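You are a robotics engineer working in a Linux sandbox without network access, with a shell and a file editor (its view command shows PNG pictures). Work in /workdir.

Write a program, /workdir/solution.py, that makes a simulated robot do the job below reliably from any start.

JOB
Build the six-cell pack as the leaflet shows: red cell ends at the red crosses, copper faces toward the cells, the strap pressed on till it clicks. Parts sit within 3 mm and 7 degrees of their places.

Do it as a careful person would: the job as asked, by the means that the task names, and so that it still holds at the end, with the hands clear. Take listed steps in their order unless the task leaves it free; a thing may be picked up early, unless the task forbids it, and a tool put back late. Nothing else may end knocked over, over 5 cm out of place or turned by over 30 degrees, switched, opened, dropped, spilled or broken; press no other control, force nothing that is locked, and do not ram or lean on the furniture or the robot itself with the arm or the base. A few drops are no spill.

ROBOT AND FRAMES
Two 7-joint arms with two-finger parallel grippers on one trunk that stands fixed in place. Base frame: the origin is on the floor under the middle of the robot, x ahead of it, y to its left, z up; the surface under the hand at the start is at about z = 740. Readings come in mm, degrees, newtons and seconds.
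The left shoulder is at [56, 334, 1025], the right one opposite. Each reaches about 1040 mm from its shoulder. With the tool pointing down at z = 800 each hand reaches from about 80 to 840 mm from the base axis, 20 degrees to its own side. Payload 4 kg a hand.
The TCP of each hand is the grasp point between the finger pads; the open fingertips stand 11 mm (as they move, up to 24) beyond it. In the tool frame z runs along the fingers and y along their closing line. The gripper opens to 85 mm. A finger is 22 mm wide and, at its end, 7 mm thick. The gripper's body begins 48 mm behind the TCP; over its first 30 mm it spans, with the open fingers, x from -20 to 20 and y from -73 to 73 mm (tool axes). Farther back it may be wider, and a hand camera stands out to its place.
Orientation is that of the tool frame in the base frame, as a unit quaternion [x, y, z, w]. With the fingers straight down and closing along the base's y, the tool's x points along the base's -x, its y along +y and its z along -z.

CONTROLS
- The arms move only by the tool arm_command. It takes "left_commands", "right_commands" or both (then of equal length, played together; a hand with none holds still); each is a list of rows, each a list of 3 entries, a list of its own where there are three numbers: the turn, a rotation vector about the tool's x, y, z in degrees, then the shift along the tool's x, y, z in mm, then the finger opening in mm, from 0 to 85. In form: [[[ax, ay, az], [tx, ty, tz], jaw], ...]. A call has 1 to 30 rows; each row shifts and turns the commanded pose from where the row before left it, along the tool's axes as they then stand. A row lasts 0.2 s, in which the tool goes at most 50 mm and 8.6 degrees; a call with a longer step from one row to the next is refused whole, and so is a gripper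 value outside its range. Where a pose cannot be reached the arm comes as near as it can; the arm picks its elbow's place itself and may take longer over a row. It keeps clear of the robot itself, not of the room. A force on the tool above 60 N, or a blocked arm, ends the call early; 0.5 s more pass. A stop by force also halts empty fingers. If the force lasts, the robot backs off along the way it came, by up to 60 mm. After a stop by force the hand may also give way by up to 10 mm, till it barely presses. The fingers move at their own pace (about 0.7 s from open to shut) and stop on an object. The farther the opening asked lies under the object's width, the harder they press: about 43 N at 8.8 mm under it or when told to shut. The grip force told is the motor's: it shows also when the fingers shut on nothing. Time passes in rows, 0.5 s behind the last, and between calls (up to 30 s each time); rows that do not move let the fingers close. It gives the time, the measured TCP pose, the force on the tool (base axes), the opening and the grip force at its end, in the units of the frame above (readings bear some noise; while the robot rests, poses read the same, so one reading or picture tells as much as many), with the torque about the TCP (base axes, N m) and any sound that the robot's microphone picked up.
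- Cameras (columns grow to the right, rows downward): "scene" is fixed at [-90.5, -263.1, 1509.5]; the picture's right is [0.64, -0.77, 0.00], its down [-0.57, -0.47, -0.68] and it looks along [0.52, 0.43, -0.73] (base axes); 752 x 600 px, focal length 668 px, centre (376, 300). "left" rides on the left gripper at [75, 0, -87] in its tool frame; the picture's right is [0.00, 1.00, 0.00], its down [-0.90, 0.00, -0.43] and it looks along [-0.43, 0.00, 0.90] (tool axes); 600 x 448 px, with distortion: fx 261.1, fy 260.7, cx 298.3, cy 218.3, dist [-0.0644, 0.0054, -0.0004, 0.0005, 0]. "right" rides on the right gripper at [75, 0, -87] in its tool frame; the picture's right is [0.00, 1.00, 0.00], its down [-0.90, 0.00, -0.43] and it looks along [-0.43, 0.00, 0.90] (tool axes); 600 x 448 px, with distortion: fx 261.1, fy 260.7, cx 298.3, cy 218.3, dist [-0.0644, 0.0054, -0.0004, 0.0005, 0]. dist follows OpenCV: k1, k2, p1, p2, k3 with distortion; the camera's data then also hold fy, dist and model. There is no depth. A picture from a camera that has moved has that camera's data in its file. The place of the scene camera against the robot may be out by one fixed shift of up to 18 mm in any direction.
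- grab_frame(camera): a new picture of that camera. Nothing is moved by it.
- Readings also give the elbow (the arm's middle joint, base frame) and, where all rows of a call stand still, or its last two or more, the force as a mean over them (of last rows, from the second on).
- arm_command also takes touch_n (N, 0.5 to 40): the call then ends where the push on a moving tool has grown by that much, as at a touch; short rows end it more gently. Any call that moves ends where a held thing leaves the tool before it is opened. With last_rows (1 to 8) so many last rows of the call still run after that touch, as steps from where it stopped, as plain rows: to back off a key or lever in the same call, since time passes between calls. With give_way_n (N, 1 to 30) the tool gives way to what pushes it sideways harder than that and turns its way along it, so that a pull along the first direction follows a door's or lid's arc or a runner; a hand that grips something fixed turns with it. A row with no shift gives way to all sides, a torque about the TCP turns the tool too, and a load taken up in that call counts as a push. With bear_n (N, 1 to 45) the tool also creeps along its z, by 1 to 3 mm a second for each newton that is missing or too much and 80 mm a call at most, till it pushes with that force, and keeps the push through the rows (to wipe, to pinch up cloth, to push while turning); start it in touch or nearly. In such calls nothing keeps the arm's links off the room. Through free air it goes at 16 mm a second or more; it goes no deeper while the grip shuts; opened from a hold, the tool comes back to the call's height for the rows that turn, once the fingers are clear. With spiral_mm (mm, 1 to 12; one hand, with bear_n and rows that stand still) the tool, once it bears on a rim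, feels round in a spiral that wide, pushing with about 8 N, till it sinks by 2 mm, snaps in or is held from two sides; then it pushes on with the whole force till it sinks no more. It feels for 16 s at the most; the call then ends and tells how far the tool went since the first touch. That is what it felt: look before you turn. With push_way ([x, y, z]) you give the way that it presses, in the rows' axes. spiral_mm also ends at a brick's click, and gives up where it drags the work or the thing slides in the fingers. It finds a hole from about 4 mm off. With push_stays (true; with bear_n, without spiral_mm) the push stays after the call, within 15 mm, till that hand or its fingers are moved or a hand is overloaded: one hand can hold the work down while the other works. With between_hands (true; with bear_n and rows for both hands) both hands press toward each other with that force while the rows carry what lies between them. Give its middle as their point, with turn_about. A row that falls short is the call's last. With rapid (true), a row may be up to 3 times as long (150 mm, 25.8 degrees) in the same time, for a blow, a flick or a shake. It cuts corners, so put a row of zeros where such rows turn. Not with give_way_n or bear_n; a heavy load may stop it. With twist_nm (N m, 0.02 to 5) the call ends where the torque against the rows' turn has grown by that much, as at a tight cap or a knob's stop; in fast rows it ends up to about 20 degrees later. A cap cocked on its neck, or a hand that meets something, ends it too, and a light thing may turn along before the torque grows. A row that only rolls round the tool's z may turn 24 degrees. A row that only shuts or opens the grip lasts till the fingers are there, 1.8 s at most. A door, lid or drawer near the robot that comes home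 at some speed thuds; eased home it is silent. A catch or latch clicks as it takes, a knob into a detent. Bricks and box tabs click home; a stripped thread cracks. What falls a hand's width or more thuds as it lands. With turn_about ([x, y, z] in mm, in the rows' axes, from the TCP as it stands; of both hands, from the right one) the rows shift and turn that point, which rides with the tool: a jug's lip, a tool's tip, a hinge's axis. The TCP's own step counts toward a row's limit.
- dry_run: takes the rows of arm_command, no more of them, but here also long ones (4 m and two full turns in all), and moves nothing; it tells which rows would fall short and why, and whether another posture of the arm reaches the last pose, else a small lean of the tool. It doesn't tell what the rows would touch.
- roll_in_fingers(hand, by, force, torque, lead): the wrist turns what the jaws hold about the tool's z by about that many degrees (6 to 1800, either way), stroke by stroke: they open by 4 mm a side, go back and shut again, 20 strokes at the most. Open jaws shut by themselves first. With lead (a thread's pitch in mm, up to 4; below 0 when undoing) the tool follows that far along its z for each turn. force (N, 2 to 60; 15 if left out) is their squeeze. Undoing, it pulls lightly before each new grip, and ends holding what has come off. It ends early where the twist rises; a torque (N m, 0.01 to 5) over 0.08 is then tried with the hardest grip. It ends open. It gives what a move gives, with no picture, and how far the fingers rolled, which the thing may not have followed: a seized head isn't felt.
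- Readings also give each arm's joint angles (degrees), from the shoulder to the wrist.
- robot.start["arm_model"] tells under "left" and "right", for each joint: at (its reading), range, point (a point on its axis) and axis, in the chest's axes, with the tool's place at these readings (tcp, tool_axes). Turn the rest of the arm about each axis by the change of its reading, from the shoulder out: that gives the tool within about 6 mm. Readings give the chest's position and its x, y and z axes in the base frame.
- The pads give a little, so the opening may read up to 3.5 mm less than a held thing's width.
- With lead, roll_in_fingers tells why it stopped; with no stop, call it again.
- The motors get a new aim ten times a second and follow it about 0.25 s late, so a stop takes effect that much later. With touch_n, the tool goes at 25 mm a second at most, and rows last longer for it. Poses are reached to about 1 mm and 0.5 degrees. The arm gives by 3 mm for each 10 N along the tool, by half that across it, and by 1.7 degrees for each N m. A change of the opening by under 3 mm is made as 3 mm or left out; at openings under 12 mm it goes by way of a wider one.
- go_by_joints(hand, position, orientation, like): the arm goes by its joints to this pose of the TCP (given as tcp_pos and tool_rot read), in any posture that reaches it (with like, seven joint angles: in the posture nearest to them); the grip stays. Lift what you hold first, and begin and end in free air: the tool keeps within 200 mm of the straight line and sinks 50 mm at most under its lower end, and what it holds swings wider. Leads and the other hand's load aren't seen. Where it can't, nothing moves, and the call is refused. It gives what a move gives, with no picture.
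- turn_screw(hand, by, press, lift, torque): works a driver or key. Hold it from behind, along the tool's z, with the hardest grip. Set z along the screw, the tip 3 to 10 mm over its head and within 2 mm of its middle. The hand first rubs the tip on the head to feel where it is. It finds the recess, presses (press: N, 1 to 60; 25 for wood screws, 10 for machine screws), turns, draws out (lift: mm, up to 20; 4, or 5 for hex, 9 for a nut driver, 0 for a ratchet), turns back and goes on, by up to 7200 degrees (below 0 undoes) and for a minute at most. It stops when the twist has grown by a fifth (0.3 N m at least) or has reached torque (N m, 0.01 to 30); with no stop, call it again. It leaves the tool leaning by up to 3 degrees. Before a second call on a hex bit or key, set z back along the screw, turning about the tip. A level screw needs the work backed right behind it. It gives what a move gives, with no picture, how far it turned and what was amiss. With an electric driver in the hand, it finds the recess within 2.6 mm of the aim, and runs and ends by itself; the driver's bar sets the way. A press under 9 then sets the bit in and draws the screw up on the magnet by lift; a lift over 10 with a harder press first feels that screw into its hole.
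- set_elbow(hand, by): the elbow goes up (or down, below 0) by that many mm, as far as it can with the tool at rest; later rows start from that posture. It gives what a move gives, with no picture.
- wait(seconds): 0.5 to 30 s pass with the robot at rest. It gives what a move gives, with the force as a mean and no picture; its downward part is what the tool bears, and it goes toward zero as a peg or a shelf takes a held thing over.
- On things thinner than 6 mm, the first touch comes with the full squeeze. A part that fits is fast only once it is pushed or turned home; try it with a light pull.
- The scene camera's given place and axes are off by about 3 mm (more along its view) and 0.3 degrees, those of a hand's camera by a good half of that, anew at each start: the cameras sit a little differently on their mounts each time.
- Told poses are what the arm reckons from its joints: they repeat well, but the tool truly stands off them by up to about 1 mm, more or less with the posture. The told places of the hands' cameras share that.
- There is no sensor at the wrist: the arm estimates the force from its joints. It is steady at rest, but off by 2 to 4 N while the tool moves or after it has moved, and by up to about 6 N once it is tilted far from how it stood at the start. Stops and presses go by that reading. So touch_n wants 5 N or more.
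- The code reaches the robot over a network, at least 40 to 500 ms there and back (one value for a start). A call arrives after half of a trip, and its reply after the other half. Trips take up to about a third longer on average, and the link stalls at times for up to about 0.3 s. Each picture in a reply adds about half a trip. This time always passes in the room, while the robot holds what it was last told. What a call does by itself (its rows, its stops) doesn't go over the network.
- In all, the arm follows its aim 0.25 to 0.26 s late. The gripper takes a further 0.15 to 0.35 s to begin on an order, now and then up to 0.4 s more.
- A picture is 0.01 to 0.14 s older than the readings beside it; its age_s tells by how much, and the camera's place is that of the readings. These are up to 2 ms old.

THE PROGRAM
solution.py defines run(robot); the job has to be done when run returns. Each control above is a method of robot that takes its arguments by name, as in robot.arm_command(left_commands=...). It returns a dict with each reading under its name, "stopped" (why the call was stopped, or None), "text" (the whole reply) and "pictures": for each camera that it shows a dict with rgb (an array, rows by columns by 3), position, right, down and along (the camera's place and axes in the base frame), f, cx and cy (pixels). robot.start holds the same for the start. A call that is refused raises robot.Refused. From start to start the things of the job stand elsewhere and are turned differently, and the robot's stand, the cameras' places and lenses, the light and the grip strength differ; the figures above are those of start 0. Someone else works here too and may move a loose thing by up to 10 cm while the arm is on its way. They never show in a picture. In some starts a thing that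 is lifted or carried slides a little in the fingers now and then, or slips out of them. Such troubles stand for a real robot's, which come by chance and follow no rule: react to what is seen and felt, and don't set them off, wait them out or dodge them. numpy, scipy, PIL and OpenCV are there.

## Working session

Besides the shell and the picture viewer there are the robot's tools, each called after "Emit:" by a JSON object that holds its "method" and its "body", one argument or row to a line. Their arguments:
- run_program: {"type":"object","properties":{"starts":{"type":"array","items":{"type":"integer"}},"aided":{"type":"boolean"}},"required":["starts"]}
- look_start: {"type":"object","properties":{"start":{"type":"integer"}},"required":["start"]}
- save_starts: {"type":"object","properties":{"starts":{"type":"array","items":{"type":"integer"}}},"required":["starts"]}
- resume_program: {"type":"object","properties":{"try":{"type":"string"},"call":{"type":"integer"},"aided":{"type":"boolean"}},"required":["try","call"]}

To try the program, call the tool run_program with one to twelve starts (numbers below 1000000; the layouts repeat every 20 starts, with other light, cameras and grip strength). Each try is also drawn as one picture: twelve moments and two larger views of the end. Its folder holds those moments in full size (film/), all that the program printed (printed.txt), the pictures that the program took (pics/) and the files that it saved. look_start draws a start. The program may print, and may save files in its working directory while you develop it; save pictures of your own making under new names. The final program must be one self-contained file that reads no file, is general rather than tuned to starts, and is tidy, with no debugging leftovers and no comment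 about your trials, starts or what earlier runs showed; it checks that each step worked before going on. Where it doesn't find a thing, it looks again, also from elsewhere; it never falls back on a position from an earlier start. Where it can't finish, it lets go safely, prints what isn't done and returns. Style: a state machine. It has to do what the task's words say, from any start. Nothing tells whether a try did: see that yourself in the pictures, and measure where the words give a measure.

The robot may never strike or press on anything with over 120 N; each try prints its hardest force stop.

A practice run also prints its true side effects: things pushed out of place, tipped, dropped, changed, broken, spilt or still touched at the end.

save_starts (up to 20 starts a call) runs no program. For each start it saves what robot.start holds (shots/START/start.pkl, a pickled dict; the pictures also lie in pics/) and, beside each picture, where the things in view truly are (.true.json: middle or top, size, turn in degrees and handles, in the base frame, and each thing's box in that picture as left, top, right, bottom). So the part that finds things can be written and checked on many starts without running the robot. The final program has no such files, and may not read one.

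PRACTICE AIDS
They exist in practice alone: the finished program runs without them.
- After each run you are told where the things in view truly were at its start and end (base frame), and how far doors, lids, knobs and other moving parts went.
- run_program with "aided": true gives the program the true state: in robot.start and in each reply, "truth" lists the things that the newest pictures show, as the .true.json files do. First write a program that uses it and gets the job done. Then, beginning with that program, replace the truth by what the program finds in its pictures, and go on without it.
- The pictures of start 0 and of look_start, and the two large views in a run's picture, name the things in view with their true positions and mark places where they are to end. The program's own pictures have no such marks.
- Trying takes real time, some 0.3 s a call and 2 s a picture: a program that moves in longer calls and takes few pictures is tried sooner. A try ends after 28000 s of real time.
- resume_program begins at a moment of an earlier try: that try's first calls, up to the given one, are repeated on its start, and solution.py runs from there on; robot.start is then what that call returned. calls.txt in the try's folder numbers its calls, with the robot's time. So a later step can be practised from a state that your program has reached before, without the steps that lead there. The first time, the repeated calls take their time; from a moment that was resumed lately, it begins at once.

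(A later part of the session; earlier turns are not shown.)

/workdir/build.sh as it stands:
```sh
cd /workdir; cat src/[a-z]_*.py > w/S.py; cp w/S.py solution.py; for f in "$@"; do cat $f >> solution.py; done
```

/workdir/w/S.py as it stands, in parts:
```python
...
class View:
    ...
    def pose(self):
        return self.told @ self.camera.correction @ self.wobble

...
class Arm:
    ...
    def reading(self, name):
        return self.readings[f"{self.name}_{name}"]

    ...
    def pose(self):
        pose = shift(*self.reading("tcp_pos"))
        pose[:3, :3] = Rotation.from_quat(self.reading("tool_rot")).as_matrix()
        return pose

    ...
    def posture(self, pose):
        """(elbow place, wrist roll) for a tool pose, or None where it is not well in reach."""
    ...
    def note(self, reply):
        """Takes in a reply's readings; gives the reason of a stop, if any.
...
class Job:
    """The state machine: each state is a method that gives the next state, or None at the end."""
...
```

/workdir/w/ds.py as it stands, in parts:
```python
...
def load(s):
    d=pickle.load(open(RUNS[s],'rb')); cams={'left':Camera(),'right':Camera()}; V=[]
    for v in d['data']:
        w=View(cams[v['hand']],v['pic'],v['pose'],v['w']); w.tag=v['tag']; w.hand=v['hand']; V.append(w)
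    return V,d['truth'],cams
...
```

```bash
cd /workdir; sed -n 300,570p src/i_job.py
```

```text
        if part.pose[2, 2] > math.cos(math.radians(4.5)):
            part.pose = shift(*part.centre) @ turn(z=heading(part.pose[:3, 0])) @ shift(*-part.shape.centre)

    def inspect(self):
        """Checks all seats in close views of the pack, and looks for missing parts in and around it."""
        self.inspected = True
        views = self.look_around(self.pack.centre + (25, 0, 0), 135.0, 60.0, behind=True)
        if not self.refit_pack(views, STEADY):
            print("the cradle is not where it was")
            return self.survey
        for seat in SEATS[:-1]:
            if seat not in self.filled and self.missing(seat.shape) and self.sits(seat, views):
                self.filled.append(seat)
        doubted = [seat for seat in self.filled if not self.sits(seat, views)]
        self.filled = [seat for seat in self.filled if seat not in doubted]
        self.adopt_near(self.pack.centre, views)
        for seat in doubted:
            if seat not in self.filled and self.missing(seat.shape):
                print(f"a {seat.shape.name} shows badly in its seat, but lies nowhere else")
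                self.filled.append(seat)
        return self.choose

    def adopt_near(self, place, views):
        area = (place[0] - 150, place[0] + 150, place[1] - 190, place[1] + 190)
        for shape in (CELL, STRAP) + CONTACTS:
            if self.missing(shape):
                self.adopt(shape, views, self.GOOD_MATCH + 0.05, area, thorough=True)

    def search(self):
        """Looks for the part of the present move around the place where it was last."""
        part, self.move = self.move.part, None
        if part in self.loose:
            self.loose.remove(part)
        place = part.centre
        views = self.look_around(place)
        if np.linalg.norm(self.pack.centre - place) < 220.0:
            self.refit_pack(views, STEADY)
            seat = self.next_seat
            if seat.shape is part.shape and seat.shape is not STRAP and self.sits(seat, views):
                self.filled.append(seat)
                return self.choose
        for other in neighbours(part, self.loose, 60.0):
            seen = best_views(views, other.centre, 3)
            if len(seen) > 1 and settle(other, seen, self.known, STEADY) < self.GOOD_MATCH:
                self.loose.remove(other)
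        self.adopt_near(place, views)
        if self.missing(part.shape):
            self.strangers = self.strangers[-3:] + [(part.shape, place)]
            return self.survey
        return self.choose

    # ------------------------------------------------------------ states that handle a part

    def grasp(self):
        move, arm, part = self.move, self.move.arm, self.move.part
        opening = move.grip.width + 6.0 if in_cradle(part, self.pack) and part.shape is CELL else move.grip.opening
        lowest = carry(move.tool, pad_points(move.grip.width))[:, 2].min()
        clear = carry(part.pose, part.shape.corners)[:, 2].max() - lowest + 6.0
        self.failed_holds.append((part, arm, move.grip))
        arm.jaw = opening
        if arm.move(shift(z=clear + 20.0) @ move.tool, 15.0, rest=0) or arm.move(shift(z=clear) @ move.tool, 6.0):
            raise Trouble("the hand was stopped over the part")
        if arm.feel_to(move.tool, 3.0) > 3.0:
            raise Trouble("the fingers came down on something")
        if arm.reading("force")[2] > Arm.TOUCH:
            arm.rise(1.5)
        arm.set_jaw(0.0)
        arm.wait()
        if not -3.5 < arm.width - move.grip.width < 2.5:
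            arm.set_jaw(opening)
            raise Trouble(f"the fingers missed the {part.shape.name}")
        self.failed_holds.pop()
        arm.held_width = arm.width
        x, _, z, _, pitch, _ = twist_of(inverse(arm.pose) @ part.pose @ move.grip.tool)
        self.in_hand = nudge((x, 0, z, 0, pitch, 0)) @ inverse(move.grip.tool)
        if arm.rise(clear + 6.0, 8.0):
            arm.wait(1.0)
        return self.aim if move.seat else self.set_down

    def measure_held(self, view):
        """Corrects the held part's pose in the hand from a view; false if it does not show there."""
        part, tool = self.move.part, view.tool
        others = [other for other in self.known if other is not part]
        part.pose = tool @ self.in_hand
        trial = replace(part)
        share, _ = fit(trial, [view], others, (0.9, 1.0, 3.5, 0.3, 1.0, 1.0), tool)
        if share < 0.68 or np.linalg.norm(trial.centre - part.centre) > 5.0:
            for sunk, pitch in itertools.product((0, 5, 10), (0, 12, -12, 28, -28)):
                guess = Part(part.shape, tool @ shift(z=sunk + 15) @ turn(y=pitch) @ shift(z=-15) @ self.in_hand)
                match, _ = fit(guess, [view], others, (6.0, 1.5, 3.0, 1.0, 8.0, 2.0), tool, reaches=(10, 6, 4, 2.5))
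                if match > share + 0.08:
                    share, trial = match, guess
        if share < 0.45:
            print(f"the {part.shape.name} is not seen well in the hand")
            return False
        part.pose = level_cell(trial.pose) if part.shape is CELL else trial.pose
        self.in_hand = inverse(tool) @ part.pose
        return True

    def set_down(self):
        """Puts the held part on the table, to take it anew from there."""
        move, arm, part = self.move, self.move.arm, self.move.part
        self.go(arm, shift(z=35.0) @ move.target @ inverse(self.in_hand))
        self.measure_held(arm.look())
        tool = move.target @ inverse(self.in_hand)
        arm.move(shift(z=15.0) @ tool, 8.0)
        arm.feel_to(shift(z=-6.0) @ tool)
        part.pose = arm.pose @ self.in_hand
        self.let_go(arm, move.grip.opening)
        part.pose = move.target
        return self.choose

    def let_go(self, arm, opening):
        if arm.reading("force")[2] > Arm.TOUCH:
            arm.rise(0.27 * arm.reading("force")[2], 3.0)
        arm.set_jaw(opening)
        arm.follow([], rest=2)
        arm.rise(12.0, 4.0)
        arm.rise(33.0, 15.0)
        arm.jaw = OPEN

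    def aim(self):
        """Measures the held part and the cradle in one view, from where the part shows against the table."""
        move, arm, part = self.move, self.move.arm, self.move.part
        seat = inverse(self.pack.pose) @ move.target
        hover = shift(z={CELL: 34.0, STRAP: 22.0}.get(part.shape, 42.0)) @ move.target @ inverse(self.in_hand)
        ahead = -self.pack.pose[:3, 0] * np.sign(self.pack.pose[:3, 0] @ hover[:3, 0])
        beyond_cells = shift(*(ahead * (SLOT_X - ahead @ (move.target - self.pack.pose)[:3, 3]))) @ hover
        self.go(arm, beyond_cells if part.shape is not CELL and arm.reaches(beyond_cells) else hover)
        view = arm.look()
        if not self.measure_held(view):
            return self.put_back
        if not self.refit_pack([view]):
            return self.follow_cradle
        if part.shape in CONTACTS and sense(part, [view]) < -0.3:
            return self.turn_round
        move.target = self.pack.pose @ seat
        tool = move.target @ inverse(self.in_hand)
        if not arm.reaches(tool) or tool[2, 2] > -0.93:
            return self.put_back
        if arm.move(shift(z=hover[2, 3] - tool[2, 3]) @ tool, 15.0):
            raise Trouble("the hand was stopped over the cradle")
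        return self.insert

    def insert(self):
        """Lowers the held part into its seat; where it meets the rim, it feels round for the way in."""
        move, arm = self.move, self.move.arm
        rim, seated = {CELL: (5.0, 2.5), STRAP: (9.0, 6.0)}.get(move.part.shape, (RIM - FLOOR, 2.5))
        tool, arm.heard = move.target @ inverse(self.in_hand), ""
        gap = arm.feel_to(shift(z=-3.0) @ tool) - 3.0
        if seated < gap < rim + 6.0:
            rim = gap + 1.0
            for offset in self.SWEEPS[move.sweeps:][:2]:
                move.sweeps += 1
                centre = shift(*(self.pack.pose[:3, :2] @ offset)) @ tool
                arm.move(shift(z=rim + 2.0) @ centre, 3.0)
                circles = [shift(*step, rim + 1.0 - 0.19 * row) @ centre for row, step in enumerate(list(circle(1.6, 6)) * 4)]
                if not arm.follow(circles, touch_n=15.0):
                    gap = arm.feel_to(shift(z=-3.0) @ centre, 1.5) - 3.0
                    if gap < seated:
                        break
        if gap < seated:
            return self.press if move.part.shape is STRAP else self.release
        move.sweeps += 4 * (gap >= rim + 6.0)
        return self.aim if move.sweeps < len(self.SWEEPS) else self.put_back

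    def turn_round(self):
        """The held part shows its other face than was thought: it is taken anew."""
        self.in_hand = self.in_hand @ turn(z=180)
        self.move.grip = replace(self.move.grip, tool=turn(z=180) @ self.move.grip.tool)
        return self.put_back

    def put_back(self):
        """Sets the held part down on a free spot, standing as it does in the hand."""
        move, arm = self.move, self.move.arm
        move.given_up = True
        arm.rise(30.0)
        planner = Planner(self, move.part)
        grip = Grip(inverse(self.in_hand), move.grip.width, False)
        spots = [(arm.strain(tool) - planner.terrain.room(carry(tool, hand_points(grip.opening))), rest)
                 for rest, _ in planner.stops() for tool in [rest @ grip.tool] if tool[2, 2] < -0.5]
        cost, move.target = min(spots, key=lambda spot: spot[0], default=(math.inf, None))
        if cost == math.inf:
            raise Trouble("no free spot for the held part")
        move.seat = None
        return self.set_down

    def follow_cradle(self):
        """The cradle is not where it was: the part is set down and the bench looked over."""
        print("the cradle is not where it was")
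        self.put_back()()
        return self.survey

    def press(self):
        """Presses the strap down till it clicks, and then once more, firmly."""
        arm = self.move.arm
        arm.follow([], rest=10, bear_n=25.0)
        arm.follow([], rest=10, bear_n=45.0)
        if not arm.heard:
            arm.rise(-4.0, 1.0)
            arm.wait()
        if arm.heard:
            return self.release
        print("the strap did not click")
        self.inspected = False
        return self.put_back

    def release(self):
        move, arm = self.move, self.move.arm
        move.part.pose = arm.pose @ self.in_hand
        self.let_go(arm, move.grip.width + 6.0)
        return self.verify

    def verify(self):
        move, arm = self.move, self.move.arm
        arm.rise(15.0)
        view = arm.look()
        self.loose.remove(move.part)
        self.filled.append(move.seat)
        if not (self.refit_pack([view]) and self.sits(move.seat, [view])):
            print(f"the {move.part.shape.name} is not seen in its seat")
            self.filled.pop()
            return self.search
        print(f"{len(self.filled)} of {len(SEATS)}: {move.part.shape.name} seated")
        return self.choose

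    # ------------------------------------------------------------ states that end a trouble or the job

    def recover(self):
        """Frees the hand, then looks again."""
        arm, move = self.active, self.move
        if arm is None:
            return self.survey
        holding, arm.held_width = arm.held_width, None
        arm.wait(1.0)
        if holding:
            if arm.width > holding - 4.0:
                if not move.given_up:
                    arm.held_width = holding
                    return self.put_back
                self.drop_off(arm)
            move.part.pose = arm.pose @ self.in_hand
        if arm.pose[2, 3] < TABLE_Z + 90.0:
            arm.rise(50.0)
        arm.set_jaw(OPEN)
        return self.search if move and self.bench else self.survey

    def drop_off(self, arm):
        """Lowers what the hand holds till it rests on whatever is below, and lets go."""
        arm.feel_to(at_height(arm.aim, TABLE_Z), 3.0)
        self.let_go(arm, self.move.grip.width + 6.0)

    def finish(self):
        if self.active and self.active.held_width:
            self.drop_off(self.active)
        for arm in self.arms:
            if arm not in self.parked:
                self.park(arm)

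    def report(self):
        empty = [seat.shape.name for seat in SEATS if seat not in self.filled]
        print(f"not done: {', '.join(empty)}" if empty else "the pack is built")


def run(robot):
    Job(robot).run()
```

```bash
cd /workdir; cat src/d_fit.py src/e_find.py src/f_room.py
```

```text
# ---------------------------------------------------------------- fitting shapes to pictures

# How far a fit may take a part from its first guess: three shifts, three turns.
LOOSE = (15.0, 15.0, 3.0, 10.0, 10.0, 25.0)
LEVEL = (15.0, 15.0, 1.0, 0.1, 0.1, 10.0)
MOUNT_SLACK = (2.2, 2.2, 2.8, 0.35, 0.2, 0.2)
EDGE_BIAS = 0.5                            # pixels by which all edges of a view may stand in or out
# How far one view may truly stand off its told place.
FIXED, STEADY, SHAKY = (0.01,) * 6, (0.4, 0.4, 0.4, 0.08, 0.08, 0.12), (0.8, 0.8, 0.8, 0.15, 0.15, 0.2)


def neighbours(part, others, distance=90.0):
    return [other for other in others if other is not part and np.linalg.norm(other.centre - part.centre)
            < distance + other.shape.radius + part.shape.radius]


def beyond(points, eye):
    return eye + 3.0 * (points - eye)


def expected_edges(view, part, others):
    """The part's edge samples that should show: places in its frame, outward steps, colours."""
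    shape, back = part.shape, inverse(part.pose)
    eye = carry(back, view.eye)
    flat = shape.normals.any(axis=1)
    rays = unit(shape.points - eye)
    across = np.cross(shape.tangents, rays)
    rim = np.flatnonzero(~flat & (np.linalg.norm(across, axis=1) > 0.25))
    marks = np.flatnonzero(flat & ((shape.normals * rays).sum(axis=1) < -0.3))
    index = np.r_[rim, rim, marks]
    outward = np.vstack([unit(across[rim]), -unit(across[rim]), shape.outward[marks]])
    points = shape.points[index] + shape.radii[index, None] * outward
    probes = np.where(flat[index, None], points + 0.3 * shape.normals[index], beyond(points + 0.7 * outward, eye))
    shows = ~shape.hides(np.eye(4), probes, eye)
    shows &= ~(flat[index] & shape.hides(np.eye(4), probes + 1.2 * outward, eye))
    index, points, outward = index[shows], points[shows], outward[shows]
    placed = carry(part.pose, points + 1.2 * outward)
    shows = pick(view.clear, view.project(placed)) > 0.99
    for other in others:
        probes = [placed, carry(part.pose, points - 0.8 * outward)]
        if other.shape.colour == shape.colour:
            probes += [beyond(carry(part.pose, points + gap * outward), view.eye) for gap in (1.2, 3.5)]
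        for probe in probes:
            shows &= ~other.shape.hides(other.pose, probe, view.eye)
    return points[shows], shape.tangents[index][shows], outward[shows], shape.colours[index][shows]


def measure_edges(view, part, others, reach):
    """Looks for each expected edge within reach pixels.

    Gives the samples' places in the part's frame, the edges' normals and places in the picture,
    and which of them were found.
    """
    points, tangents, outward, colours = expected_edges(view, part, others)
    pixels = view.project(carry(part.pose, points))
    along = unit(view.project(carry(part.pose, points + tangents)) - pixels)
    normals = along[:, ::-1] * (1, -1)
    normals *= np.sign(((view.project(carry(part.pose, points + outward)) - pixels) * normals).sum(axis=1))[:, None]
    steps = np.arange(-reach - 2.0, reach + 2.1, 0.5)
    lines = pixels[:, None] + steps[None, :, None] * normals[:, None]
    profile = np.zeros(lines.shape[:2], np.float32)
    for colour in set(colours):
        profile[colours == colour] = pick(view.mask(colour), lines[colours == colour])
    drop = (profile[:, :-8] + profile[:, 1:-7] + profile[:, 2:-6]
            - profile[:, 6:-2] - profile[:, 7:-1] - profile[:, 8:]) / 3
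    drop *= ndimage.minimum_filter1d(pick(view.clear, lines), 9, axis=1)[:, 4:-4]
    best = (ndimage.uniform_filter1d(drop, 3, axis=1) - 0.1 * np.abs(steps[4:-4]) / reach).argmax(axis=1)
    found = drop[np.arange(len(best)), best] > 0.35
    pixels = pixels + steps[4:-4][best, None] * normals
    steps = np.arange(-2.0, 2.1, 0.5)
    for _ in range(2):
        rgb = pick(view.rgb, pixels[:, None] + steps[None, :, None] * normals[:, None])
        contrast = rgb[:, 0] - rgb[:, -1]
        inside = np.einsum("nsc,nc->ns", rgb - rgb[:, -1:], contrast) / ((contrast ** 2).sum(axis=1)[:, None] + 1.0)
        pixels = pixels + np.clip(0.5 * np.clip(inside, -0.2, 1.2).sum(axis=1) - 2.25, -1, 1)[:, None] * normals
    return points, normals, pixels, found & (np.linalg.norm(contrast, axis=1) > 10.0)


def edge_errors(view, placed, normals, pixels):
    """Pixel errors, their slopes by the points' places, and the error that counts as a match."""
    local = carry(inverse(view.pose), placed)
    depth = np.maximum(local[:, 2:], 5.0)
    errors = ((view.project(placed) - pixels) * normals).sum(axis=1)
    slopes = normals * np.diag(view.lens)[:2] / depth
    slopes = np.c_[slopes, -(slopes * local[:, :2] / depth).sum(axis=1)]
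    return errors, slopes @ view.pose[:3, :3].T, 0.5 + 0.4 * view.lens[0, 0] / depth[:, 0]


def twist_slopes(frame, placed, slopes):
    slopes = slopes @ frame[:3, :3]
    return np.c_[slopes, np.radians(np.cross(carry(inverse(frame), placed), slopes))]


def fit(part, views, others=(), slack=LOOSE, axes=np.eye(4), wobble=FIXED, reaches=(7, 4, 2.5, 2.5), camera=None):
    """Moves the part onto its edges in the views; gives the share and number of edges that match.

    The slack is meant along the given axes. Each view's wobble is fitted along, and so is the
    mount of a camera that is given.
    """
    others = neighbours(part, others)
    moved = frame = shift(*(part.centre - axes[:3, 3])) @ axes
    first = nudge(twist_of(inverse(frame) @ part.pose))
    stiffness = np.diag(1.0 / np.r_[slack, MOUNT_SLACK, np.tile(wobble, len(views))] ** 2)
    for reach in reaches:
        edges = [measure_edges(view, part, others, reach) for view in views]
        for _ in range(3):
            offsets = [inverse(frame) @ moved, camera.correction if camera else np.eye(4)]
            matrix = stiffness.copy()
            pull = stiffness @ np.concatenate([twist_of(pose) for pose in offsets + [view.wobble for view in views]])
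            matched = expected = 0
            for index, (view, (points, normals, pixels, found)) in enumerate(zip(views, edges), 2):
                placed = carry(part.pose, points)
                errors, slopes, allowed = edge_errors(view, placed, normals, pixels)
                rows = np.zeros((len(points), len(pull)))
                rows[:, :6] = twist_slopes(moved, placed, slopes)
                rows[:, 6 * index:6 * index + 6] = -twist_slopes(view.pose, placed, slopes)
                rows[:, 6:12] = rows[:, 6 * index:6 * index + 6] * (view.camera is camera)
                weights = 0.5 * found / (1.0 + (errors / (0.25 * reach * allowed)) ** 2) / allowed ** 2
                common = weights / (weights.sum() + 1.0 / EDGE_BIAS ** 2)
                rows, errors = rows - common @ rows, errors - common @ errors
                matrix += rows.T @ (rows * weights[:, None])
                pull += rows.T @ (errors * weights)
                matched += np.sum(found & (np.abs(errors) < allowed))
                expected += len(found)
            steps = [nudge(step) for step in -np.linalg.solve(matrix, pull).reshape(-1, 6)]
            moved = moved @ steps[0]
            part.pose = moved @ first
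            if camera:
                camera.correction = camera.correction @ steps[1]
            for view, step in zip(views, steps[2:]):
                view.wobble = view.wobble @ step
    return matched / max(expected, 1), int(matched)


def copies(views):
    """Stand-ins for the views, so that a fit's wobble does not stay with them."""
    return [copy.copy(view) for view in views]


def sense(part, views, others=()):
    """Above 0 where the views show the part's telling patches on its one side and not on the other."""
    shape, votes = part.shape, 0.0
    others = neighbours(part, others)
    for sign, pose in ((1, part.pose), (-1, part.pose @ turn(z=180))):
        spots, normals = carry(pose, shape.spots), shape.spot_normals @ pose[:3, :3].T
        for view in views:
            pixels = view.project(spots)
            weights = ramp((unit(view.eye - spots) * normals).sum(axis=1), 0.15, 0.5) * pick(view.clear, pixels)
            for other in others:
                weights *= ~other.shape.hides(other.pose, spots + 1.5 * normals, view.eye)
            nearness = 170.0 / np.linalg.norm(view.eye - part.centre)
            shown = pick(view.mask(shape.spot_colour), pixels)
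            votes += sign * nearness ** 2 * np.mean(weights * (2.5 * shown - 1.0))
    return votes


# ---------------------------------------------------------------- finding parts

GRID = 2.0


def rests(shape):
    """The ways a part can rest: on the table, on a board, or on the cells."""
    supports = [np.eye(4), shift(z=BOARD_HEIGHT), shift(z=FLOOR + 2 * CELL_RADIUS)]
    if shape in CONTACTS:
        return supports[:2] + [support @ shift(z=HALF_THICK) @ turn(x=90) for support in supports]
    if shape is CELL:
        return [support @ shift(z=CELL_RADIUS) for support in supports]
    return supports if shape is STRAP else supports[:1]


def body_colour(shape):
    return "pack" if shape.name == "cradle" else shape.colour


def best_views(views, point, count):
    """The nearest views that show the point, from places that differ."""
    ring = point + np.c_[np.vstack([circle(14.0, 6), (0, 0)]), np.zeros(7)]
    ranked = sorted((np.linalg.norm(view.eye - point) + 400.0 * (1.0 - shown), index)
                    for index, view in enumerate(views)
                    for shown in [pick(view.clear, view.project(ring)).mean()] if shown > 0.55)
    chosen = []
    for _, index in ranked:
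        if all(np.linalg.norm(views[index].eye - view.eye) > 40.0 for view in chosen):
            chosen.append(views[index])
    return chosen[:count]


def coverage(view, parts):
    covered = np.zeros(view.size[::-1], np.uint8)
    for part in parts:
        covered |= view.silhouette(part.shape.solids, part.pose)
    return covered


def unexplained(view, known):
    """The mask of the pixels that show neither the hand nor one of the known parts."""
    return view.clear * (cv2.dilate(coverage(view, known), np.ones((3, 3), np.uint8)) == 0)


def seeds(shape, valid, area, thorough):
    """Places where all views show the shape's colour a little above the table, over a fitting area."""
    corner = (area[0], area[2])
    size = (int((area[1] - area[0]) / GRID), int((area[3] - area[2]) / GRID))
    coloured = {view: view.mask(body_colour(shape)) * mask for view, mask in valid.items()}
    agreed = np.zeros(size, np.float32)
    for height in (6.0, 13.0, 20.0, 32.0):
        shown, seen = (sum(view.onto_plane(image, TABLE_Z + height, corner, GRID, size) for view, image in images.items())
                       for images in (coloured, valid))
        agreed = np.maximum(agreed, cv2.blur(shown / (seen + 0.25), (3, 3)))
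    labels, _ = ndimage.label(agreed > 0.62)
    thin, middle, long = np.sort(np.ptp(shape.corners, axis=0))
    places = []
    for label, window in enumerate(ndimage.find_objects(labels), 1):
        cells = (np.argwhere(labels[window] == label) + (window[0].start, window[1].start)) * GRID + corner
        if not 0.3 * thin * long < len(cells) * GRID ** 2 < (9.0 if thorough else 2.5) * middle * long:
            continue
        while len(cells) * GRID ** 2 > 0.2 * thin * long:
            places.append(cells[np.linalg.norm(cells - cells.mean(axis=0), axis=1).argmin()])
            cells = cells[np.linalg.norm(cells - places[-1], axis=1) > 1.2 * shape.radius]
    return places


def guesses(shape, views, valid, place):
    """The best pose near the place for each way of resting, by the overlap of the silhouettes."""
    large = shape.radius > 50
    cell = 4.0 if large else GRID
    half, spare = int(1.2 * shape.radius / cell) + 8, int(min(0.9 * shape.radius, 60.0) / cell)
    z = TABLE_Z + 12.0
    evidence = []
    for view, mask in zip(views, valid):
        signed = (2.0 * view.mask(body_colour(shape)) - 1.0) * mask
        evidence.append(view.onto_plane(signed, z, place - cell * (half + spare), cell, (2 * (half + spare) + 1,) * 2))
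    found = []
    for rest in rests(shape):
        symmetric = rest[2, 2] > 0.5
        trials = []
        for yaw in np.arange(0, 180 if symmetric else 360, 6 if large else 18):
            pose = shift(*place, TABLE_Z) @ turn(z=yaw) @ rest
            pose = shift(*(place - carry(pose, shape.centre)[:2])) @ pose
            overlap = 0.0
            for view, signed in zip(views, evidence):
                stamp = np.zeros((2 * half + 1,) * 2, np.uint8)
                for solid in shape.hull:
                    corners = carry(pose, solid.corners) - view.eye
                    shadow = view.eye[:2] + corners[:, :2] * (z - view.eye[2]) / corners[:, 2:]
                    fill_hull(stamp, ((shadow - place) / cell + half)[:, ::-1])
                stamp = 1.7 * stamp - 0.7 * cv2.dilate(stamp, np.ones((5, 5), np.uint8))
                overlap = overlap + cv2.matchTemplate(signed, stamp.astype(np.float32), cv2.TM_CCORR)
            offset = np.array(np.unravel_index(overlap.argmax(), overlap.shape)) - spare
            trials.append((overlap.max(), shift(*(cell * offset)) @ pose))
        found.append(max(trials, key=lambda trial: trial[0]))
    return [Part(shape, pose) for _, pose in sorted(found, key=lambda trial: -trial[0])]


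def filling(part, views, others):
    """The share of the part's silhouettes that does not show bare wood or a wrong colour."""
    shown = seen = 0.0
    points = carry(part.pose, part.shape.core)
    for view in views:
        pixels = view.project(points)
        weights = pick(view.clear, pixels)
        for other in neighbours(part, others):
            weights *= ~other.shape.hides(other.pose, points, view.eye)
        shown += (weights * ramp(pick(view.mask(body_colour(part.shape)), pixels), 0.2, 0.6)).sum()
        seen += weights.sum()
    return shown / max(seen, 1.0)


def settle(part, views, others, wobble):
    """Fits the part, turns it the way its patches tell, and gives how well it then matches, 0 to 1."""
    views = copies(views)
    slack = LEVEL if part.shape.name in ("cradle", "strap") else LOOSE
    share, _ = fit(part, views, others, slack, wobble=wobble, reaches=(7, 4))
    if share < 0.2:
        return 0.0
    if sense(part, views, others) < -0.03:
        part.pose = part.pose @ turn(z=180)
    share, count = fit(part, views, others, slack, wobble=wobble, reaches=(4, 2.5, 2.5))
    if part.shape is CELL:
        part.pose = level_cell(part.pose)
    lowest = carry(part.pose, part.shape.corners)[:, 2].min() - TABLE_Z
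    return share * filling(part, views, others) * ramp(count, 10, 40) * ramp(lowest, -10.0, -5.0)


def level_cell(pose):
    """The cell's pose, rolled so that its z axis points up."""
    return pose @ turn(x=-math.degrees(math.atan2(pose[2, 1], pose[2, 2])))


def find(shape, views, known, area=BENCH, thorough=False, allowed=lambda place: True):
    """Parts of this shape that the views show besides the known ones, each with its match; best first."""
    valid = {view: unexplained(view, [part for part in known if part.shape is not CRADLE or not thorough])
             for view in views}
    found = []
    for place in filter(allowed, seeds(shape, valid, area, thorough)):
        near = best_views(views, np.r_[place, TABLE_Z + 12.0], 5)
        fresh = [part for _, part in found]
        if len(near) < 2 or any(np.linalg.norm(part.centre[:2] - place) < 10.0 for part in fresh):
            continue
        masks = [valid[view] * unexplained(view, fresh) for view in near[:3]]
        match, best = 0.0, None
        for part in guesses(shape, near[:3], masks, place)[:2]:
            if match < 0.85 and filling(part, near, known + fresh) > 0.6:
                match, best = max((match, best), (settle(part, near, known + fresh, SHAKY), part), key=lambda t: t[0])
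        if match > 0.3 and not any(overlaps(best, other) for other in known + fresh):
            found.append((match, best))
    return sorted(found, key=lambda trial: -trial[0])


def overlaps(part, other):
    points = carry(inverse(other.pose) @ part.pose, part.shape.core)
    return np.mean(np.min([solid.distance(points) for solid in other.shape.solids], axis=0) < 0.0) > 0.25


# ---------------------------------------------------------------- what stands on the bench

class Bench:
    """Maps of the table: the leaflets, the boards, and how high the other kits' things may be."""

    AREA, CELL = (100.0, 940.0, -720.0, 720.0), 3.0
    LEVELS = np.r_[2.0:62.0:4.0, 62.0:134.0:6.0]
    LEAFLET_WIDTH = 420.0
    LEAFLET = ((-2.0, 0.0), (125.0, 270.0), (195.0, 0.0))      # its section: depth behind the foot, height

    def __init__(self, views):
        self.corner = np.array(self.AREA[::2])
        self.size = tuple(int((high - low) / self.CELL) for low, high in (self.AREA[:2], self.AREA[2:]))
        self.places = self.corner + self.CELL * np.moveaxis(np.indices(self.size), 0, -1)
        self.free = np.zeros((len(self.LEVELS),) + self.size, bool)
        self.brown, self.wood = np.zeros((2,) + self.size, np.float32)
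        self.leaflets = self.find_leaflets(views)
        self.slopes = np.zeros(self.size, np.float32)
        for foot, length in self.leaflets:
            depth, along, _ = np.moveaxis(carry(inverse(foot), np.dstack([self.places, self.slopes])), -1, 0)
            height = np.interp(depth, *zip(*self.LEAFLET)) * (along > -self.CELL) * (along < length + self.CELL)
            self.slopes = np.maximum(self.slopes, height.astype(np.float32))

    def lay(self, view, image, height=0.0):
        return view.onto_plane(image, TABLE_Z + height, self.corner, self.CELL, self.size)

    def cells(self, points):
        index = np.round((points[..., :2] - self.corner) / self.CELL).astype(int)
        return tuple(np.moveaxis(np.clip(index, 0, np.array(self.size) - 1), -1, 0))

    def find_leaflets(self, views):
        """Each leaflet's foot: a frame at its right end with y along it, and its length."""
        seen = sum(self.lay(view, view.clear) for view in views) + 0.1
        paper, wood = (sum(self.lay(view, view.clear * view.mask(name)) for view in views) / seen
                       for name in ("paper", "wood"))
        bare = np.minimum(wood, 1.0 - paper)

        def ahead(image, depth):
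            rows = int(depth / self.CELL) // 2
            return ndimage.uniform_filter1d(image, 2 * rows + 1, axis=0, origin=-rows)

        sheet = ((paper > 0.6) & (ahead(paper, 12.0) > 0.6) & (ahead(paper, 130.0) > 0.4)
                 & (ahead(bare, 130.0) < 0.17) & (self.places[..., 0] > 400.0))
        columns = np.flatnonzero(sheet.any(axis=0))
        points = self.places[sheet.argmax(axis=0)[columns], columns] - (self.CELL, 0.0)
        leaflets = []
        while len(points) > 30:
            runs = []
            for a, b in zip(points[::3], points[20::3]):
                slope = np.clip((b[0] - a[0]) / (b[1] - a[1]), -0.5, 0.5)
                on_line = points[np.abs(points[:, 0] - a[0] - slope * (points[:, 1] - a[1])) < 4.0]
                runs += np.split(on_line, np.flatnonzero(np.diff(on_line[:, 1]) > 36.0) + 1)
            run = max(runs, key=len)
            if len(run) < 25:
                break
            slope, offset = np.polyfit(run[:, 1], run[:, 0], 1)
            ends = [run[0, 1], run[-1, 1]]
            for end, step in ((0, -self.CELL), (1, self.CELL)):
                while ends[1] - ends[0] < self.LEAFLET_WIDTH and bare[self.cells(
                        np.array([offset + slope * ends[end] + 20.0, ends[end]]))] < 0.3:
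                    ends[end] += step
            foot = shift(offset + slope * ends[0], ends[0], TABLE_Z) @ turn(z=-math.degrees(math.atan(slope)))
            leaflets.append((foot, (ends[1] - ends[0]) * math.hypot(1.0, slope)))
            points = points[(points[:, 1] < ends[0] - 12.0) | (points[:, 1] > ends[1] + 12.0)]
        return leaflets

    def learn(self, view, known):
        """Space holds no strange thing where the view sees wood or a known thing through it."""
        covered = coverage(view, known)
        for foot, length in self.leaflets:
            sheet = Solid([(depth, y, height) for depth, height in self.LEAFLET for y in (-4.0, length + 4.0)])
            covered |= view.silhouette([sheet], foot)
        covered = cv2.dilate(covered, DISC) > 0
        bright = view.tints[0]
        wood = (view.mask("wood") > 0.5) | (view.rgb[..., 1] > 240) & (view.tints[2] > 0.06)
        even = wood & (bright > 0.7 * cv2.morphologyEx(bright, cv2.MORPH_CLOSE, np.ones((11, 11), np.uint8)))
        low, high = (cv2.erode(255 * ((mask | covered) * view.clear).astype(np.uint8), np.ones((size, size), np.uint8))
                     for mask, size in ((wood, 3), (even, 5)))
        for free, height in zip(self.free, self.LEVELS):
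            if TABLE_Z + height < view.eye[2] - 50.0:
                free |= self.lay(view, low if height < 16.0 else high, height) > 250
        bare = cv2.erode(view.clear * (wood & ~covered), np.ones((5, 5), np.uint8))
        self.wood += self.lay(view, bare, BOARD_HEIGHT)
        self.brown += self.lay(view, bare * view.mask("brown"), BOARD_HEIGHT)

    def boards(self):
        brown = cv2.GaussianBlur(self.brown, (0, 0), 1.3) > 0.45 * cv2.GaussianBlur(self.wood, (0, 0), 1.3) + 0.02
        return cv2.morphologyEx(brown.astype(np.uint8), cv2.MORPH_OPEN, np.ones((5, 5), np.uint8)) > 0

    def off_table(self):
        labels, _ = ndimage.label(~self.free[0])
        return np.isin(labels, labels[0][labels[0] > 0])

    def heights(self):
        """The height of the leaflets and of strange things: of what is not free and stands on the table."""
        heights = self.slopes
        on_table = ~ndimage.binary_dilation(self.off_table(), iterations=6)
        standing = on_table
        for free, height in zip(self.free, self.LEVELS):
            standing = ~free & (on_table if height < 24.0 else ndimage.binary_dilation(standing))
            heights = np.maximum(heights, (height + 3.0) * standing)
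        return heights.astype(np.float32)


class Terrain:
    """Tells how much room there is between some points and what stands on the bench."""

    MARGINS = (0.0, 3.0, 6.0, 12.0, 21.0)

    def __init__(self, bench, parts):
        self.bench = bench
        self.ground = BOARD_HEIGHT * bench.boards()
        self.things = bench.heights()
        for part in parts:
            for solid in part.shape.solids:
                corners = carry(part.pose, solid.corners)
                footprint = np.zeros(bench.size, np.uint8)
                fill_hull(footprint, ((corners[:, :2] - bench.corner) / bench.CELL)[:, ::-1])
                self.things = np.maximum(self.things, footprint * np.float32(corners[:, 2].max() - TABLE_Z))
        layers = []
        for margin in self.MARGINS:
            disc = cv2.getStructuringElement(cv2.MORPH_ELLIPSE, (2 * round(margin / bench.CELL) + 1,) * 2)
            layers.append(TABLE_Z + cv2.dilate(np.where(self.things > 0, self.things + 0.7 * margin, -50.0), disc))
        self.layers = np.dstack(layers)

    def room(self, points):
        """The widest margin that the points keep; below 0, how deep they stick in something."""
        depths = (self.layers[self.bench.cells(points)] - points[:, 2:]).max(axis=0)
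        return -depths[0] if depths[0] > 0 else self.MARGINS[np.sum(depths <= 0) - 1]

    def above_ground(self, points):
        return (points[:, 2] - TABLE_Z - self.ground[self.bench.cells(points)]).min()

    def free_spots(self, radius):
        """Some places on the near part of the table with so much bare wood around them."""
        bare = (self.things == 0) & (self.ground == 0) & ~self.bench.off_table()
        x, y = np.moveaxis(self.bench.places, -1, 0)
        space = ndimage.distance_transform_edt(bare) * self.bench.CELL * (x > 250) * (x < 520) * (np.abs(y) < 330)
        merit = np.where(space > min(radius, space.max() - 3.0), np.minimum(space, radius + 45.0) + 0.03 * x, 0.0)
        spots = []
        while merit.any() and len(spots) < 5:
            spots.append(self.bench.places[np.unravel_index(merit.argmax(), merit.shape)])
            merit[np.linalg.norm(self.bench.places - spots[-1], axis=-1) < 90.0] = 0.0
        return spots
```

```bash
cd /workdir; cat w/lg.sh; ls runs | tail -20; bash w/lg.sh 017_start45 | head -60; head -60 runs/017_start45/calls.txt | cut -c1-220
```

```text
# lg.sh rundir
sed 's/  */ /g; s/\[ /[/g; s/STATE //' /workdir/runs/$1/log.txt
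014_start22
014_start23
014_start24
014_start25
014_start27
014_start28
014_start29
014_start30
014_start31
014_start32
015_start27
016_start27
017_start42
017_start43
017_start45
017_start47
017_start48
017_start50
017_start52
017_start58
[0.0] survey
[7.7] view 1 right [520. -470. 990.] yaw -35 q -33 28 152
[10.9] view 2 right [560. -300. 990.] yaw -15 q -15 32 148
[14.4] view 3 right [560. -130. 990.] yaw 0 q 5 37 144
[17.8] view 4 right [559. 40. 990.] yaw -0 q 26 50 133
[21.2] view 5 right [340. 40. 990.] yaw -0 q 30 28 112
[24.5] view 6 right [340. -130. 990.] yaw -0 q 4 12 136
[28.3] view 7 right [376. -390. 991.] yaw -30 q -26 6 159
[36.5] view 8 left [520. 470. 990.] yaw 35 q 146 -27 155
[48.2] view 9 left [560. 300. 990.] yaw 15 q 170 -29 157
[60.4] view 10 left [560. 130. 990.] yaw 0 q 174 -41 138
[70.5] TROUBLE survey the left hand fell short
[70.5] recover
[73.0] survey
[84.2] view 11 left [520. 490. 970.] yaw 35 q 143 -29 157
[96.0] view 12 left [560. 320. 970.] yaw 15 q 166 -30 158
[108.1] view 13 left [560. 150. 970.] yaw 0 q 174 -39 142
[119.7] TROUBLE survey the left hand fell short
[119.7] recover
[122.2] survey
[132.8] view 14 left [520. 510. 950.] yaw 35 q 142 -31 158
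[145.2] view 15 left [560. 341. 950.] yaw 15 q 169 -31 164
[158.4] view 16 left [560. 171. 951.] yaw 0 q 172 -39 144
[169.5] TROUBLE survey the left hand fell short
[169.5] recover
[172.0] survey
[172.0] finish
1 2.7 s arm_command
2 3.7 s go_by_joints
3 6.5 s arm_command
4 7.7 s wait
5 7.8 s grab_frame
6 9.8 s arm_command
7 10.9 s wait
8 11.1 s grab_frame
9 13.2 s arm_command
10 14.4 s wait
11 14.5 s grab_frame
12 16.6 s arm_command
13 17.8 s wait
14 17.9 s grab_frame
15 20.1 s arm_command
16 21.2 s wait
17 21.4 s grab_frame
18 23.3 s arm_command
19 24.5 s wait
20 24.6 s grab_frame
21 27.1 s arm_command
22 28.3 s wait
23 28.4 s grab_frame
24 30.5 s arm_command
25 32.5 s arm_command
26 35.4 s set_elbow
27 36.5 s wait
28 36.6 s grab_frame
29 38.6 s arm_command
30 41.6 s go_by_joints
31 44.1 s arm_command
32 47.0 s set_elbow
33 48.2 s wait
34 48.3 s grab_frame
35 50.9 s arm_command
36 54.0 s go_by_joints
37 57.4 s arm_command
38 59.2 s set_elbow
39 60.4 s wait
40 60.5 s grab_frame
41 64.0 s arm_command
42 66.7 s go_by_joints
43 70.5 s arm_command
44 72.1 s wait
45 73.0 s arm_command
46 76.6 s arm_command
47 78.3 s go_by_joints
48 80.3 s arm_command
49 83.1 s set_elbow
50 84.2 s wait
51 84.4 s grab_frame
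52 86.3 s arm_command
53 89.4 s go_by_joints
54 92.0 s arm_command
55 94.9 s set_elbow
56 96.0 s wait
57 96.2 s grab_frame
58 98.7 s arm_command
59 101.8 s go_by_joints
60 105.0 s arm_command
```

```bash
cd /workdir; cat w/x3.py; cat w/ins.py
```

```text
def run(robot):
    j = Job(robot); r, l = j.arms; j.parked.add(r)
    robot.start['left_joint angles'] = [-32.2, 38.3, -61.5, 86.0, 34.1, 76.0, 147.5]
    print(l.wound, l.reading('joint angles'))
    j.park(l)
    print(j.readings['text'][:700])
    for g in ((560, 130, 990), (560, -40, 990), (340, 130, 990), (375, 390, 990, 30)):
        j.go(l, fingers_down(*g)); print(l.wound, l.reading('joint angles'), j.readings['clock'])
    j.park(l); print(l.wound, l.reading('joint angles'), j.readings['clock'])
"""summary of insertions of runs"""
import sys,re
for run in sys.argv[1:]:
    L=[re.sub(r' +',' ',l).replace('[ ','[') for l in open('/workdir/runs/%s/log.txt'%run)]
    print('==',run); cur=''; st=''
    for l in L:
        t=l[l.index(']')+2:].strip() if l.startswith('[') else l.strip()
        if t.startswith('STATE'):
            st=t[6:]
            if st not in('choose','examine','grasp','aim','insert','release','verify','press'): cur+=' <%s>'%st
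        elif t.startswith('move'):
            print(cur); m=re.match(r'move (\w+).*tilt (\d+) (\w)\w+ grip (\d+) cost (\S+) (seat \d+|STOP)',t); cur='%s %s t%s %s g%s c%s %s'%(l[1:l.index(']')].split('.')[0],m[1][:4],m[2],m[3],m[4],m[5],m[6].replace('seat ','s'))
        elif t.startswith('settle') and st=='examine': cur+=' ex%s'%re.search(r'(\d\.\d\d) sense',t)[1]
        elif t.startswith('held'):
            m=re.search(r'first (\S+) (\d+) best (\S+) of (\d+).*dtool (\[.*?\]) (\[.*?\])',t); cur+=' | held %s/%s%s %s'%(m[1],m[2],'' if m[4]=='1' else '>'+m[3]+m[6],m[5])
        elif t.startswith('fit cradle') and st in('aim','verify'):
            m=re.search(r'1 (\S+) (\d+) at .* d (\[.*?\])',t); cur+=' C%s%s'%(m[1],m[3] if st=='verify' else '')
        elif t.startswith('feel') and st=='insert': cur+=' gap%.1f'%(float(re.search(r'\[(.*?)\]',t)[1].split()[2])-3)
        elif t.startswith('sits') and st=='verify':
            m=re.match(r'sits \d+ (\w+) (\S+) (\d+) fill (\S+) sense (\S+)',t); cur+=' sits %s/%s f%s%s'%(m[2],m[3],m[4],'' if m[1]=='True' else ' NO')
        elif t.startswith('TROUBLE'): cur+=' !!'+t[8:70]
        elif 'heard' in t: cur+=' '+re.search(r'heard[^\']*',t)[0]
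    print(cur)
```

```bash
cd /workdir; cat > w/x3.py <<'E'
def run(robot):
    j = Job(robot); r, l = j.arms; j.parked.add(r)
    def show(tag):
        p = l.posture(l.pose)
        print(tag, l.reading('joint angles'), 'elbow', l.reading('elbow'), 'model', None if p is None else (p[0].round(), round(p[1])), l.pose[:3,3].round(), j.readings['clock'])
    print(l.shoulder, robot.start['arm_model']['left']['range'])
    show('start')
    for by in (40, 40, 40, 40):
        l.note(robot.set_elbow(hand='left', by=by)); show('elbow'); print(j.readings['text'][:200])
E
bash build.sh w/x3.py
```

```text
(no output)
```

Emit:
{"method": "resume_program", "body": {
  "try": "017_start45",
  "call": 25
}}

```text
start 45: the program ran to its end; ended at 38 s after 4 calls; force stops 0; side effects: none; picture: runs/018_start45/film.png
truly, at the start (base frame, mm): green cell middle [528.0, 216.0, 759.0], turned -92.0 degrees; green cell middle [526.0, 170.0, 759.0], turned -92.0 degrees; green cell middle [525.0, 124.0, 759.0], turned -92.0 degrees; green cell middle [524.0, 78.0, 759.0], turned -92.0 degrees; green cell middle [523.0, 32.0, 759.0], turned -92.0 degrees; green cell middle [521.0, -10.0, 759.0], turned -92.0 degrees; cell link middle [359.0, 218.0, 758.0], turned -71.0 degrees; cell link middle [461.0, 276.0, 762.0], turned 175.0 degrees; cell link middle [660.0, 226.0, 758.0], turned 175.0 degrees; cell link middle [431.0, 175.0, 758.0], turned 115.0 degrees; cell link middle [528.0, -109.0, 766.0], turned 147.0 degrees; red terminal middle [653.0, -79.0, 759.0], turned -33.0 degrees; black terminal middle [675.0, 73.0, 759.0], turned 90.0 degrees; cell strap middle [381.0, 28.0, 749.0], turned 78.0 degrees; terminal board middle [502.0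, -117.0, 746.0], turned -123.0 degrees; reflector middle [528.0, -230.0, 746.0], turned -90.0 degrees
truly, at the end (base frame, mm): green cell middle [528.0, 216.0, 759.0], turned -92.0 degrees; green cell middle [526.0, 170.0, 759.0], turned -92.0 degrees; green cell middle [525.0, 124.0, 759.0], turned -92.0 degrees; green cell middle [524.0, 78.0, 759.0], turned -92.0 degrees; green cell middle [523.0, 32.0, 759.0], turned -92.0 degrees; green cell middle [521.0, -10.0, 759.0], turned -92.0 degrees; cell link middle [359.0, 218.0, 758.0], turned -71.0 degrees; cell link middle [461.0, 276.0, 762.0], turned 175.0 degrees; cell link middle [660.0, 226.0, 758.0], turned 175.0 degrees; cell link middle [431.0, 175.0, 758.0], turned 115.0 degrees; cell link middle [528.0, -109.0, 766.0], turned 147.0 degrees; red terminal middle [653.0, -79.0, 759.0], turned -33.0 degrees; black terminal middle [675.0, 73.0, 759.0], turned 90.0 degrees; cell strap middle [381.0, 28.0, 749.0], turned 78.0 degrees; body post middle [538.0, 449.0, 778.0], turned -90.0 degrees; body post middle [538.0, 389.0, 778.0], turned -90.0 degrees
[  64.5327   326.89355 1024.7    ] [[-175.0, 175.0], [-126.0, 126.0], [-175.0, 175.0], [2.0, 145.0], [-175.0, 175.0], [-117.0, 117.0], [-175.0, 175.0]]
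start [120.9, -48.6, 97.9, 84.7, 48.0, 87.8, 123.2] elbow [230.9, 590.0, 1308.0] model (array([ 238.,  381., 1404.]), 162) [520. 470. 990.] 32.5
elbow [123.2, -40.9, 110.8, 84.7, 38.4, 80.7, 131.1] elbow [220.0, 549.1, 1347.0] model (array([ 238.,  381., 1404.]), 162) [520. 470. 990.] 33.9
clock: 33.9
left_tcp_pos: [520.3, 470.0, 990.2]
left_tool_rot: [-0.301, 0.953, 0.001, 0.0]
left_force: [-0.8, -0.7, 1.5]
left_wrist_torque: [0.11, -0.23, 0.05]
left_gripper_width: 85.1
left_grip_force
elbow [131.3, -32.3, 131.8, 84.5, 24.5, 74.2, 143.1] elbow [218.0, 484.9, 1383.1] model (array([ 238.,  381., 1404.]), 162) [520. 470. 990.] 35.5
clock: 35.5
left_tcp_pos: [520.4, 469.9, 990.1]
left_tool_rot: [-0.301, 0.953, 0.001, 0.0]
left_force: [-1.7, -0.4, 1.1]
left_wrist_torque: [0.05, -0.4, 0.04]
left_gripper_width: 85.1
left_grip_force:
elbow [143.7, -27.6, 154.0, 84.0, 12.5, 71.3, 153.8] elbow [225.0, 430.2, 1399.0] model (array([ 238.,  381., 1404.]), 162) [520. 470. 990.] 37.1
clock: 37.1
left_tcp_pos: [520.4, 469.9, 989.9]
left_tool_rot: [-0.301, 0.953, 0.001, 0.0]
left_force: [-1.9, -0.3, 1.5]
left_wrist_torque: [0.01, -0.27, 0.07]
left_gripper_width: 85.1
left_grip_force
elbow [143.6, -27.6, 153.9, 84.0, 12.5, 71.3, 153.7] elbow [225.0, 430.2, 1399.0] model (array([ 238.,  381., 1404.]), 162) [520. 470. 990.] 38.0
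clock: 38.0
left_tcp_pos: [520.3, 469.9, 989.7]
left_tool_rot: [-0.301, 0.953, 0.001, -0.001]
left_force: [-1.9, -0.3, 1.6]
left_wrist_torque: [0.01, -0.27, 0.08]
left_gripper_width: 85.1
left_grip_fo
```

```bash
cd /workdir; ls shots; python - <<'E'
import pickle,glob,os
for d in sorted(glob.glob('shots/*'),key=lambda s:int(s.split('/')[1])):
    s=pickle.load(open(d+'/start.pkl','rb'))
    print(d, s['left_joint angles'], s['right_joint angles'], s['left_tcp_pos'], s['right_tcp_pos'])
E
```

```text
0
1
10
11
12
13
14
15
16
17
18
19
2
3
4
5
6
7
8
9
shots/0 [-43.5, 38.7, -77.8, 76.5, 37.9, 93.0, 151.4] [19.6, 22.7, -20.1, 73.7, 7.7, 84.9, 141.1] [513.2, 360.9, 1067.8] [452.8, -80.0, 1076.9]
shots/1 [-27.7, 23.1, -55.3, 81.2, 19.0, 85.4, 153.0] [20.1, 22.4, -19.2, 73.6, 7.4, 85.1, 141.4] [475.3, 264.1, 1081.7] [452.5, -80.5, 1079.3]
shots/2 [-31.2, 23.3, -58.4, 83.1, 19.7, 84.4, 153.0] [0.0, 33.4, -37.4, 78.6, 20.3, 74.8, 142.0] [470.4, 272.9, 1076.3] [523.7, -144.7, 987.8]
shots/3 [-14.3, 15.5, -46.9, 87.9, 11.4, 81.6, 146.7] [-22.3, 38.7, -51.5, 78.3, 30.2, 77.1, 150.4] [419.7, 188.1, 1076.8] [561.7, -279.1, 979.8]
shots/4 [24.2, 34.9, 54.6, 84.4, -28.8, 75.4, -147.2] [22.2, 28.2, -19.5, 83.3, 9.7, 70.2, 137.0] [545.9, 396.3, 975.7] [456.7, -54.7, 981.6]
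shots/5 [23.0, 25.2, 58.3, 78.9, -21.2, 87.3, -146.3] [6.9, 34.3, -33.3, 70.2, 18.2, 80.6, 141.6] [497.7, 435.2, 1077.4] [532.0, -109.5, 1015.5]
shots/6 [-29.9, 43.7, -73.4, 87.1, 42.2, 80.9, 134.1] [15.1, 23.0, -25.1, 78.6, 9.7, 80.6, 139.9] [515.3, 254.8, 977.3] [450.9, -89.3, 1052.8]
shots/7 [-32.2, 38.3, -61.5, 86.0, 34.1, 76.0, 147.5] [-5.7, 34.2, -44.5, 80.9, 24.1, 74.6, 139.9] [527.6, 304.9, 976.9] [519.3, -159.5, 985.0]
shots/8 [-45.4, 39.1, -74.5, 84.0, 37.6, 85.0, 151.2] [12.2, 35.3, -28.3, 67.0, 16.0, 81.4, 141.6] [508.2, 367.1, 1022.2] [536.4, -86.2, 1015.6]
shots/9 [-33.4, 28.0, -65.7, 86.3, 25.6, 82.1, 146.7] [3.5, 33.4, -34.4, 75.4, 18.7, 76.6, 142.3] [473.5, 267.5, 1049.3] [527.6, -130.5, 998.0]
shots/10 [-10.5, 31.6, -44.3, 85.8, 22.5, 71.7, 143.4] [-25.1, 31.0, -58.8, 89.1, 27.1, 75.3, 142.9] [507.9, 191.9, 980.5] [488.5, -238.5, 1002.1]
shots/11 [-43.2, 43.3, -90.4, 82.9, 43.5, 95.4, 137.8] [-0.2, 30.9, -36.0, 76.0, 17.9, 78.8, 144.7] [486.9, 318.6, 1060.3] [520.6, -153.5, 1018.6]
shots/12 [-25.6, 34.6, -52.7, 84.3, 27.8, 74.8, 150.5] [-9.5, 17.6, -45.3, 85.2, 12.5, 82.4, 143.9] [530.6, 283.7, 985.3] [428.0, -167.8, 1077.6]
shots/13 [-34.2, 41.3, -66.4, 82.2, 37.8, 80.9, 147.2] [-14.4, 27.7, -48.7, 77.5, 20.6, 83.8, 146.7] [539.7, 318.9, 988.8] [502.4, -208.4, 1058.0]
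shots/14 [-29.6, 28.8, -62.0, 87.5, 25.8, 79.1, 145.5] [-3.6, 32.2, -41.0, 77.8, 20.8, 77.5, 142.6] [480.1, 256.2, 1030.3] [519.7, -157.5, 1008.3]
shots/15 [6.3, 31.2, -27.7, 75.5, 14.3, 76.6, 146.2] [-33.4, 23.0, -76.0, 89.5, 22.4, 85.0, 136.7] [526.0, 136.7, 1005.6] [410.6, -205.9, 1080.0]
shots/16 [119.3, -46.6, 78.5, 95.1, 45.7, 94.7, 139.0] [29.2, 27.5, -10.5, 79.4, 5.0, 73.5, 140.0] [450.4, 379.0, 1039.4] [458.0, -41.0, 1000.3]
shots/17 [4.3, 18.7, -30.7, 86.6, 9.6, 77.4, 144.3] [-35.4, 34.6, -77.4, 85.1, 33.7, 87.0, 138.6] [437.1, 141.7, 1047.4] [476.6, -261.3, 1052.5]
shots/18 [-4.1, 13.8, -33.2, 88.9, 7.7, 79.5, 150.0] [-4.0, 33.7, -41.6, 81.0, 22.6, 73.7, 140.9] [421.8, 184.0, 1068.5] [520.2, -157.0, 982.3]
shots/19 [-31.3, 36.4, -74.1, 86.8, 35.1, 83.2, 136.1] [-15.6, 32.5, -50.3, 88.0, 25.8, 71.7, 141.6] [485.3, 245.0, 1024.1] [502.1, -205.9, 977.0]
```

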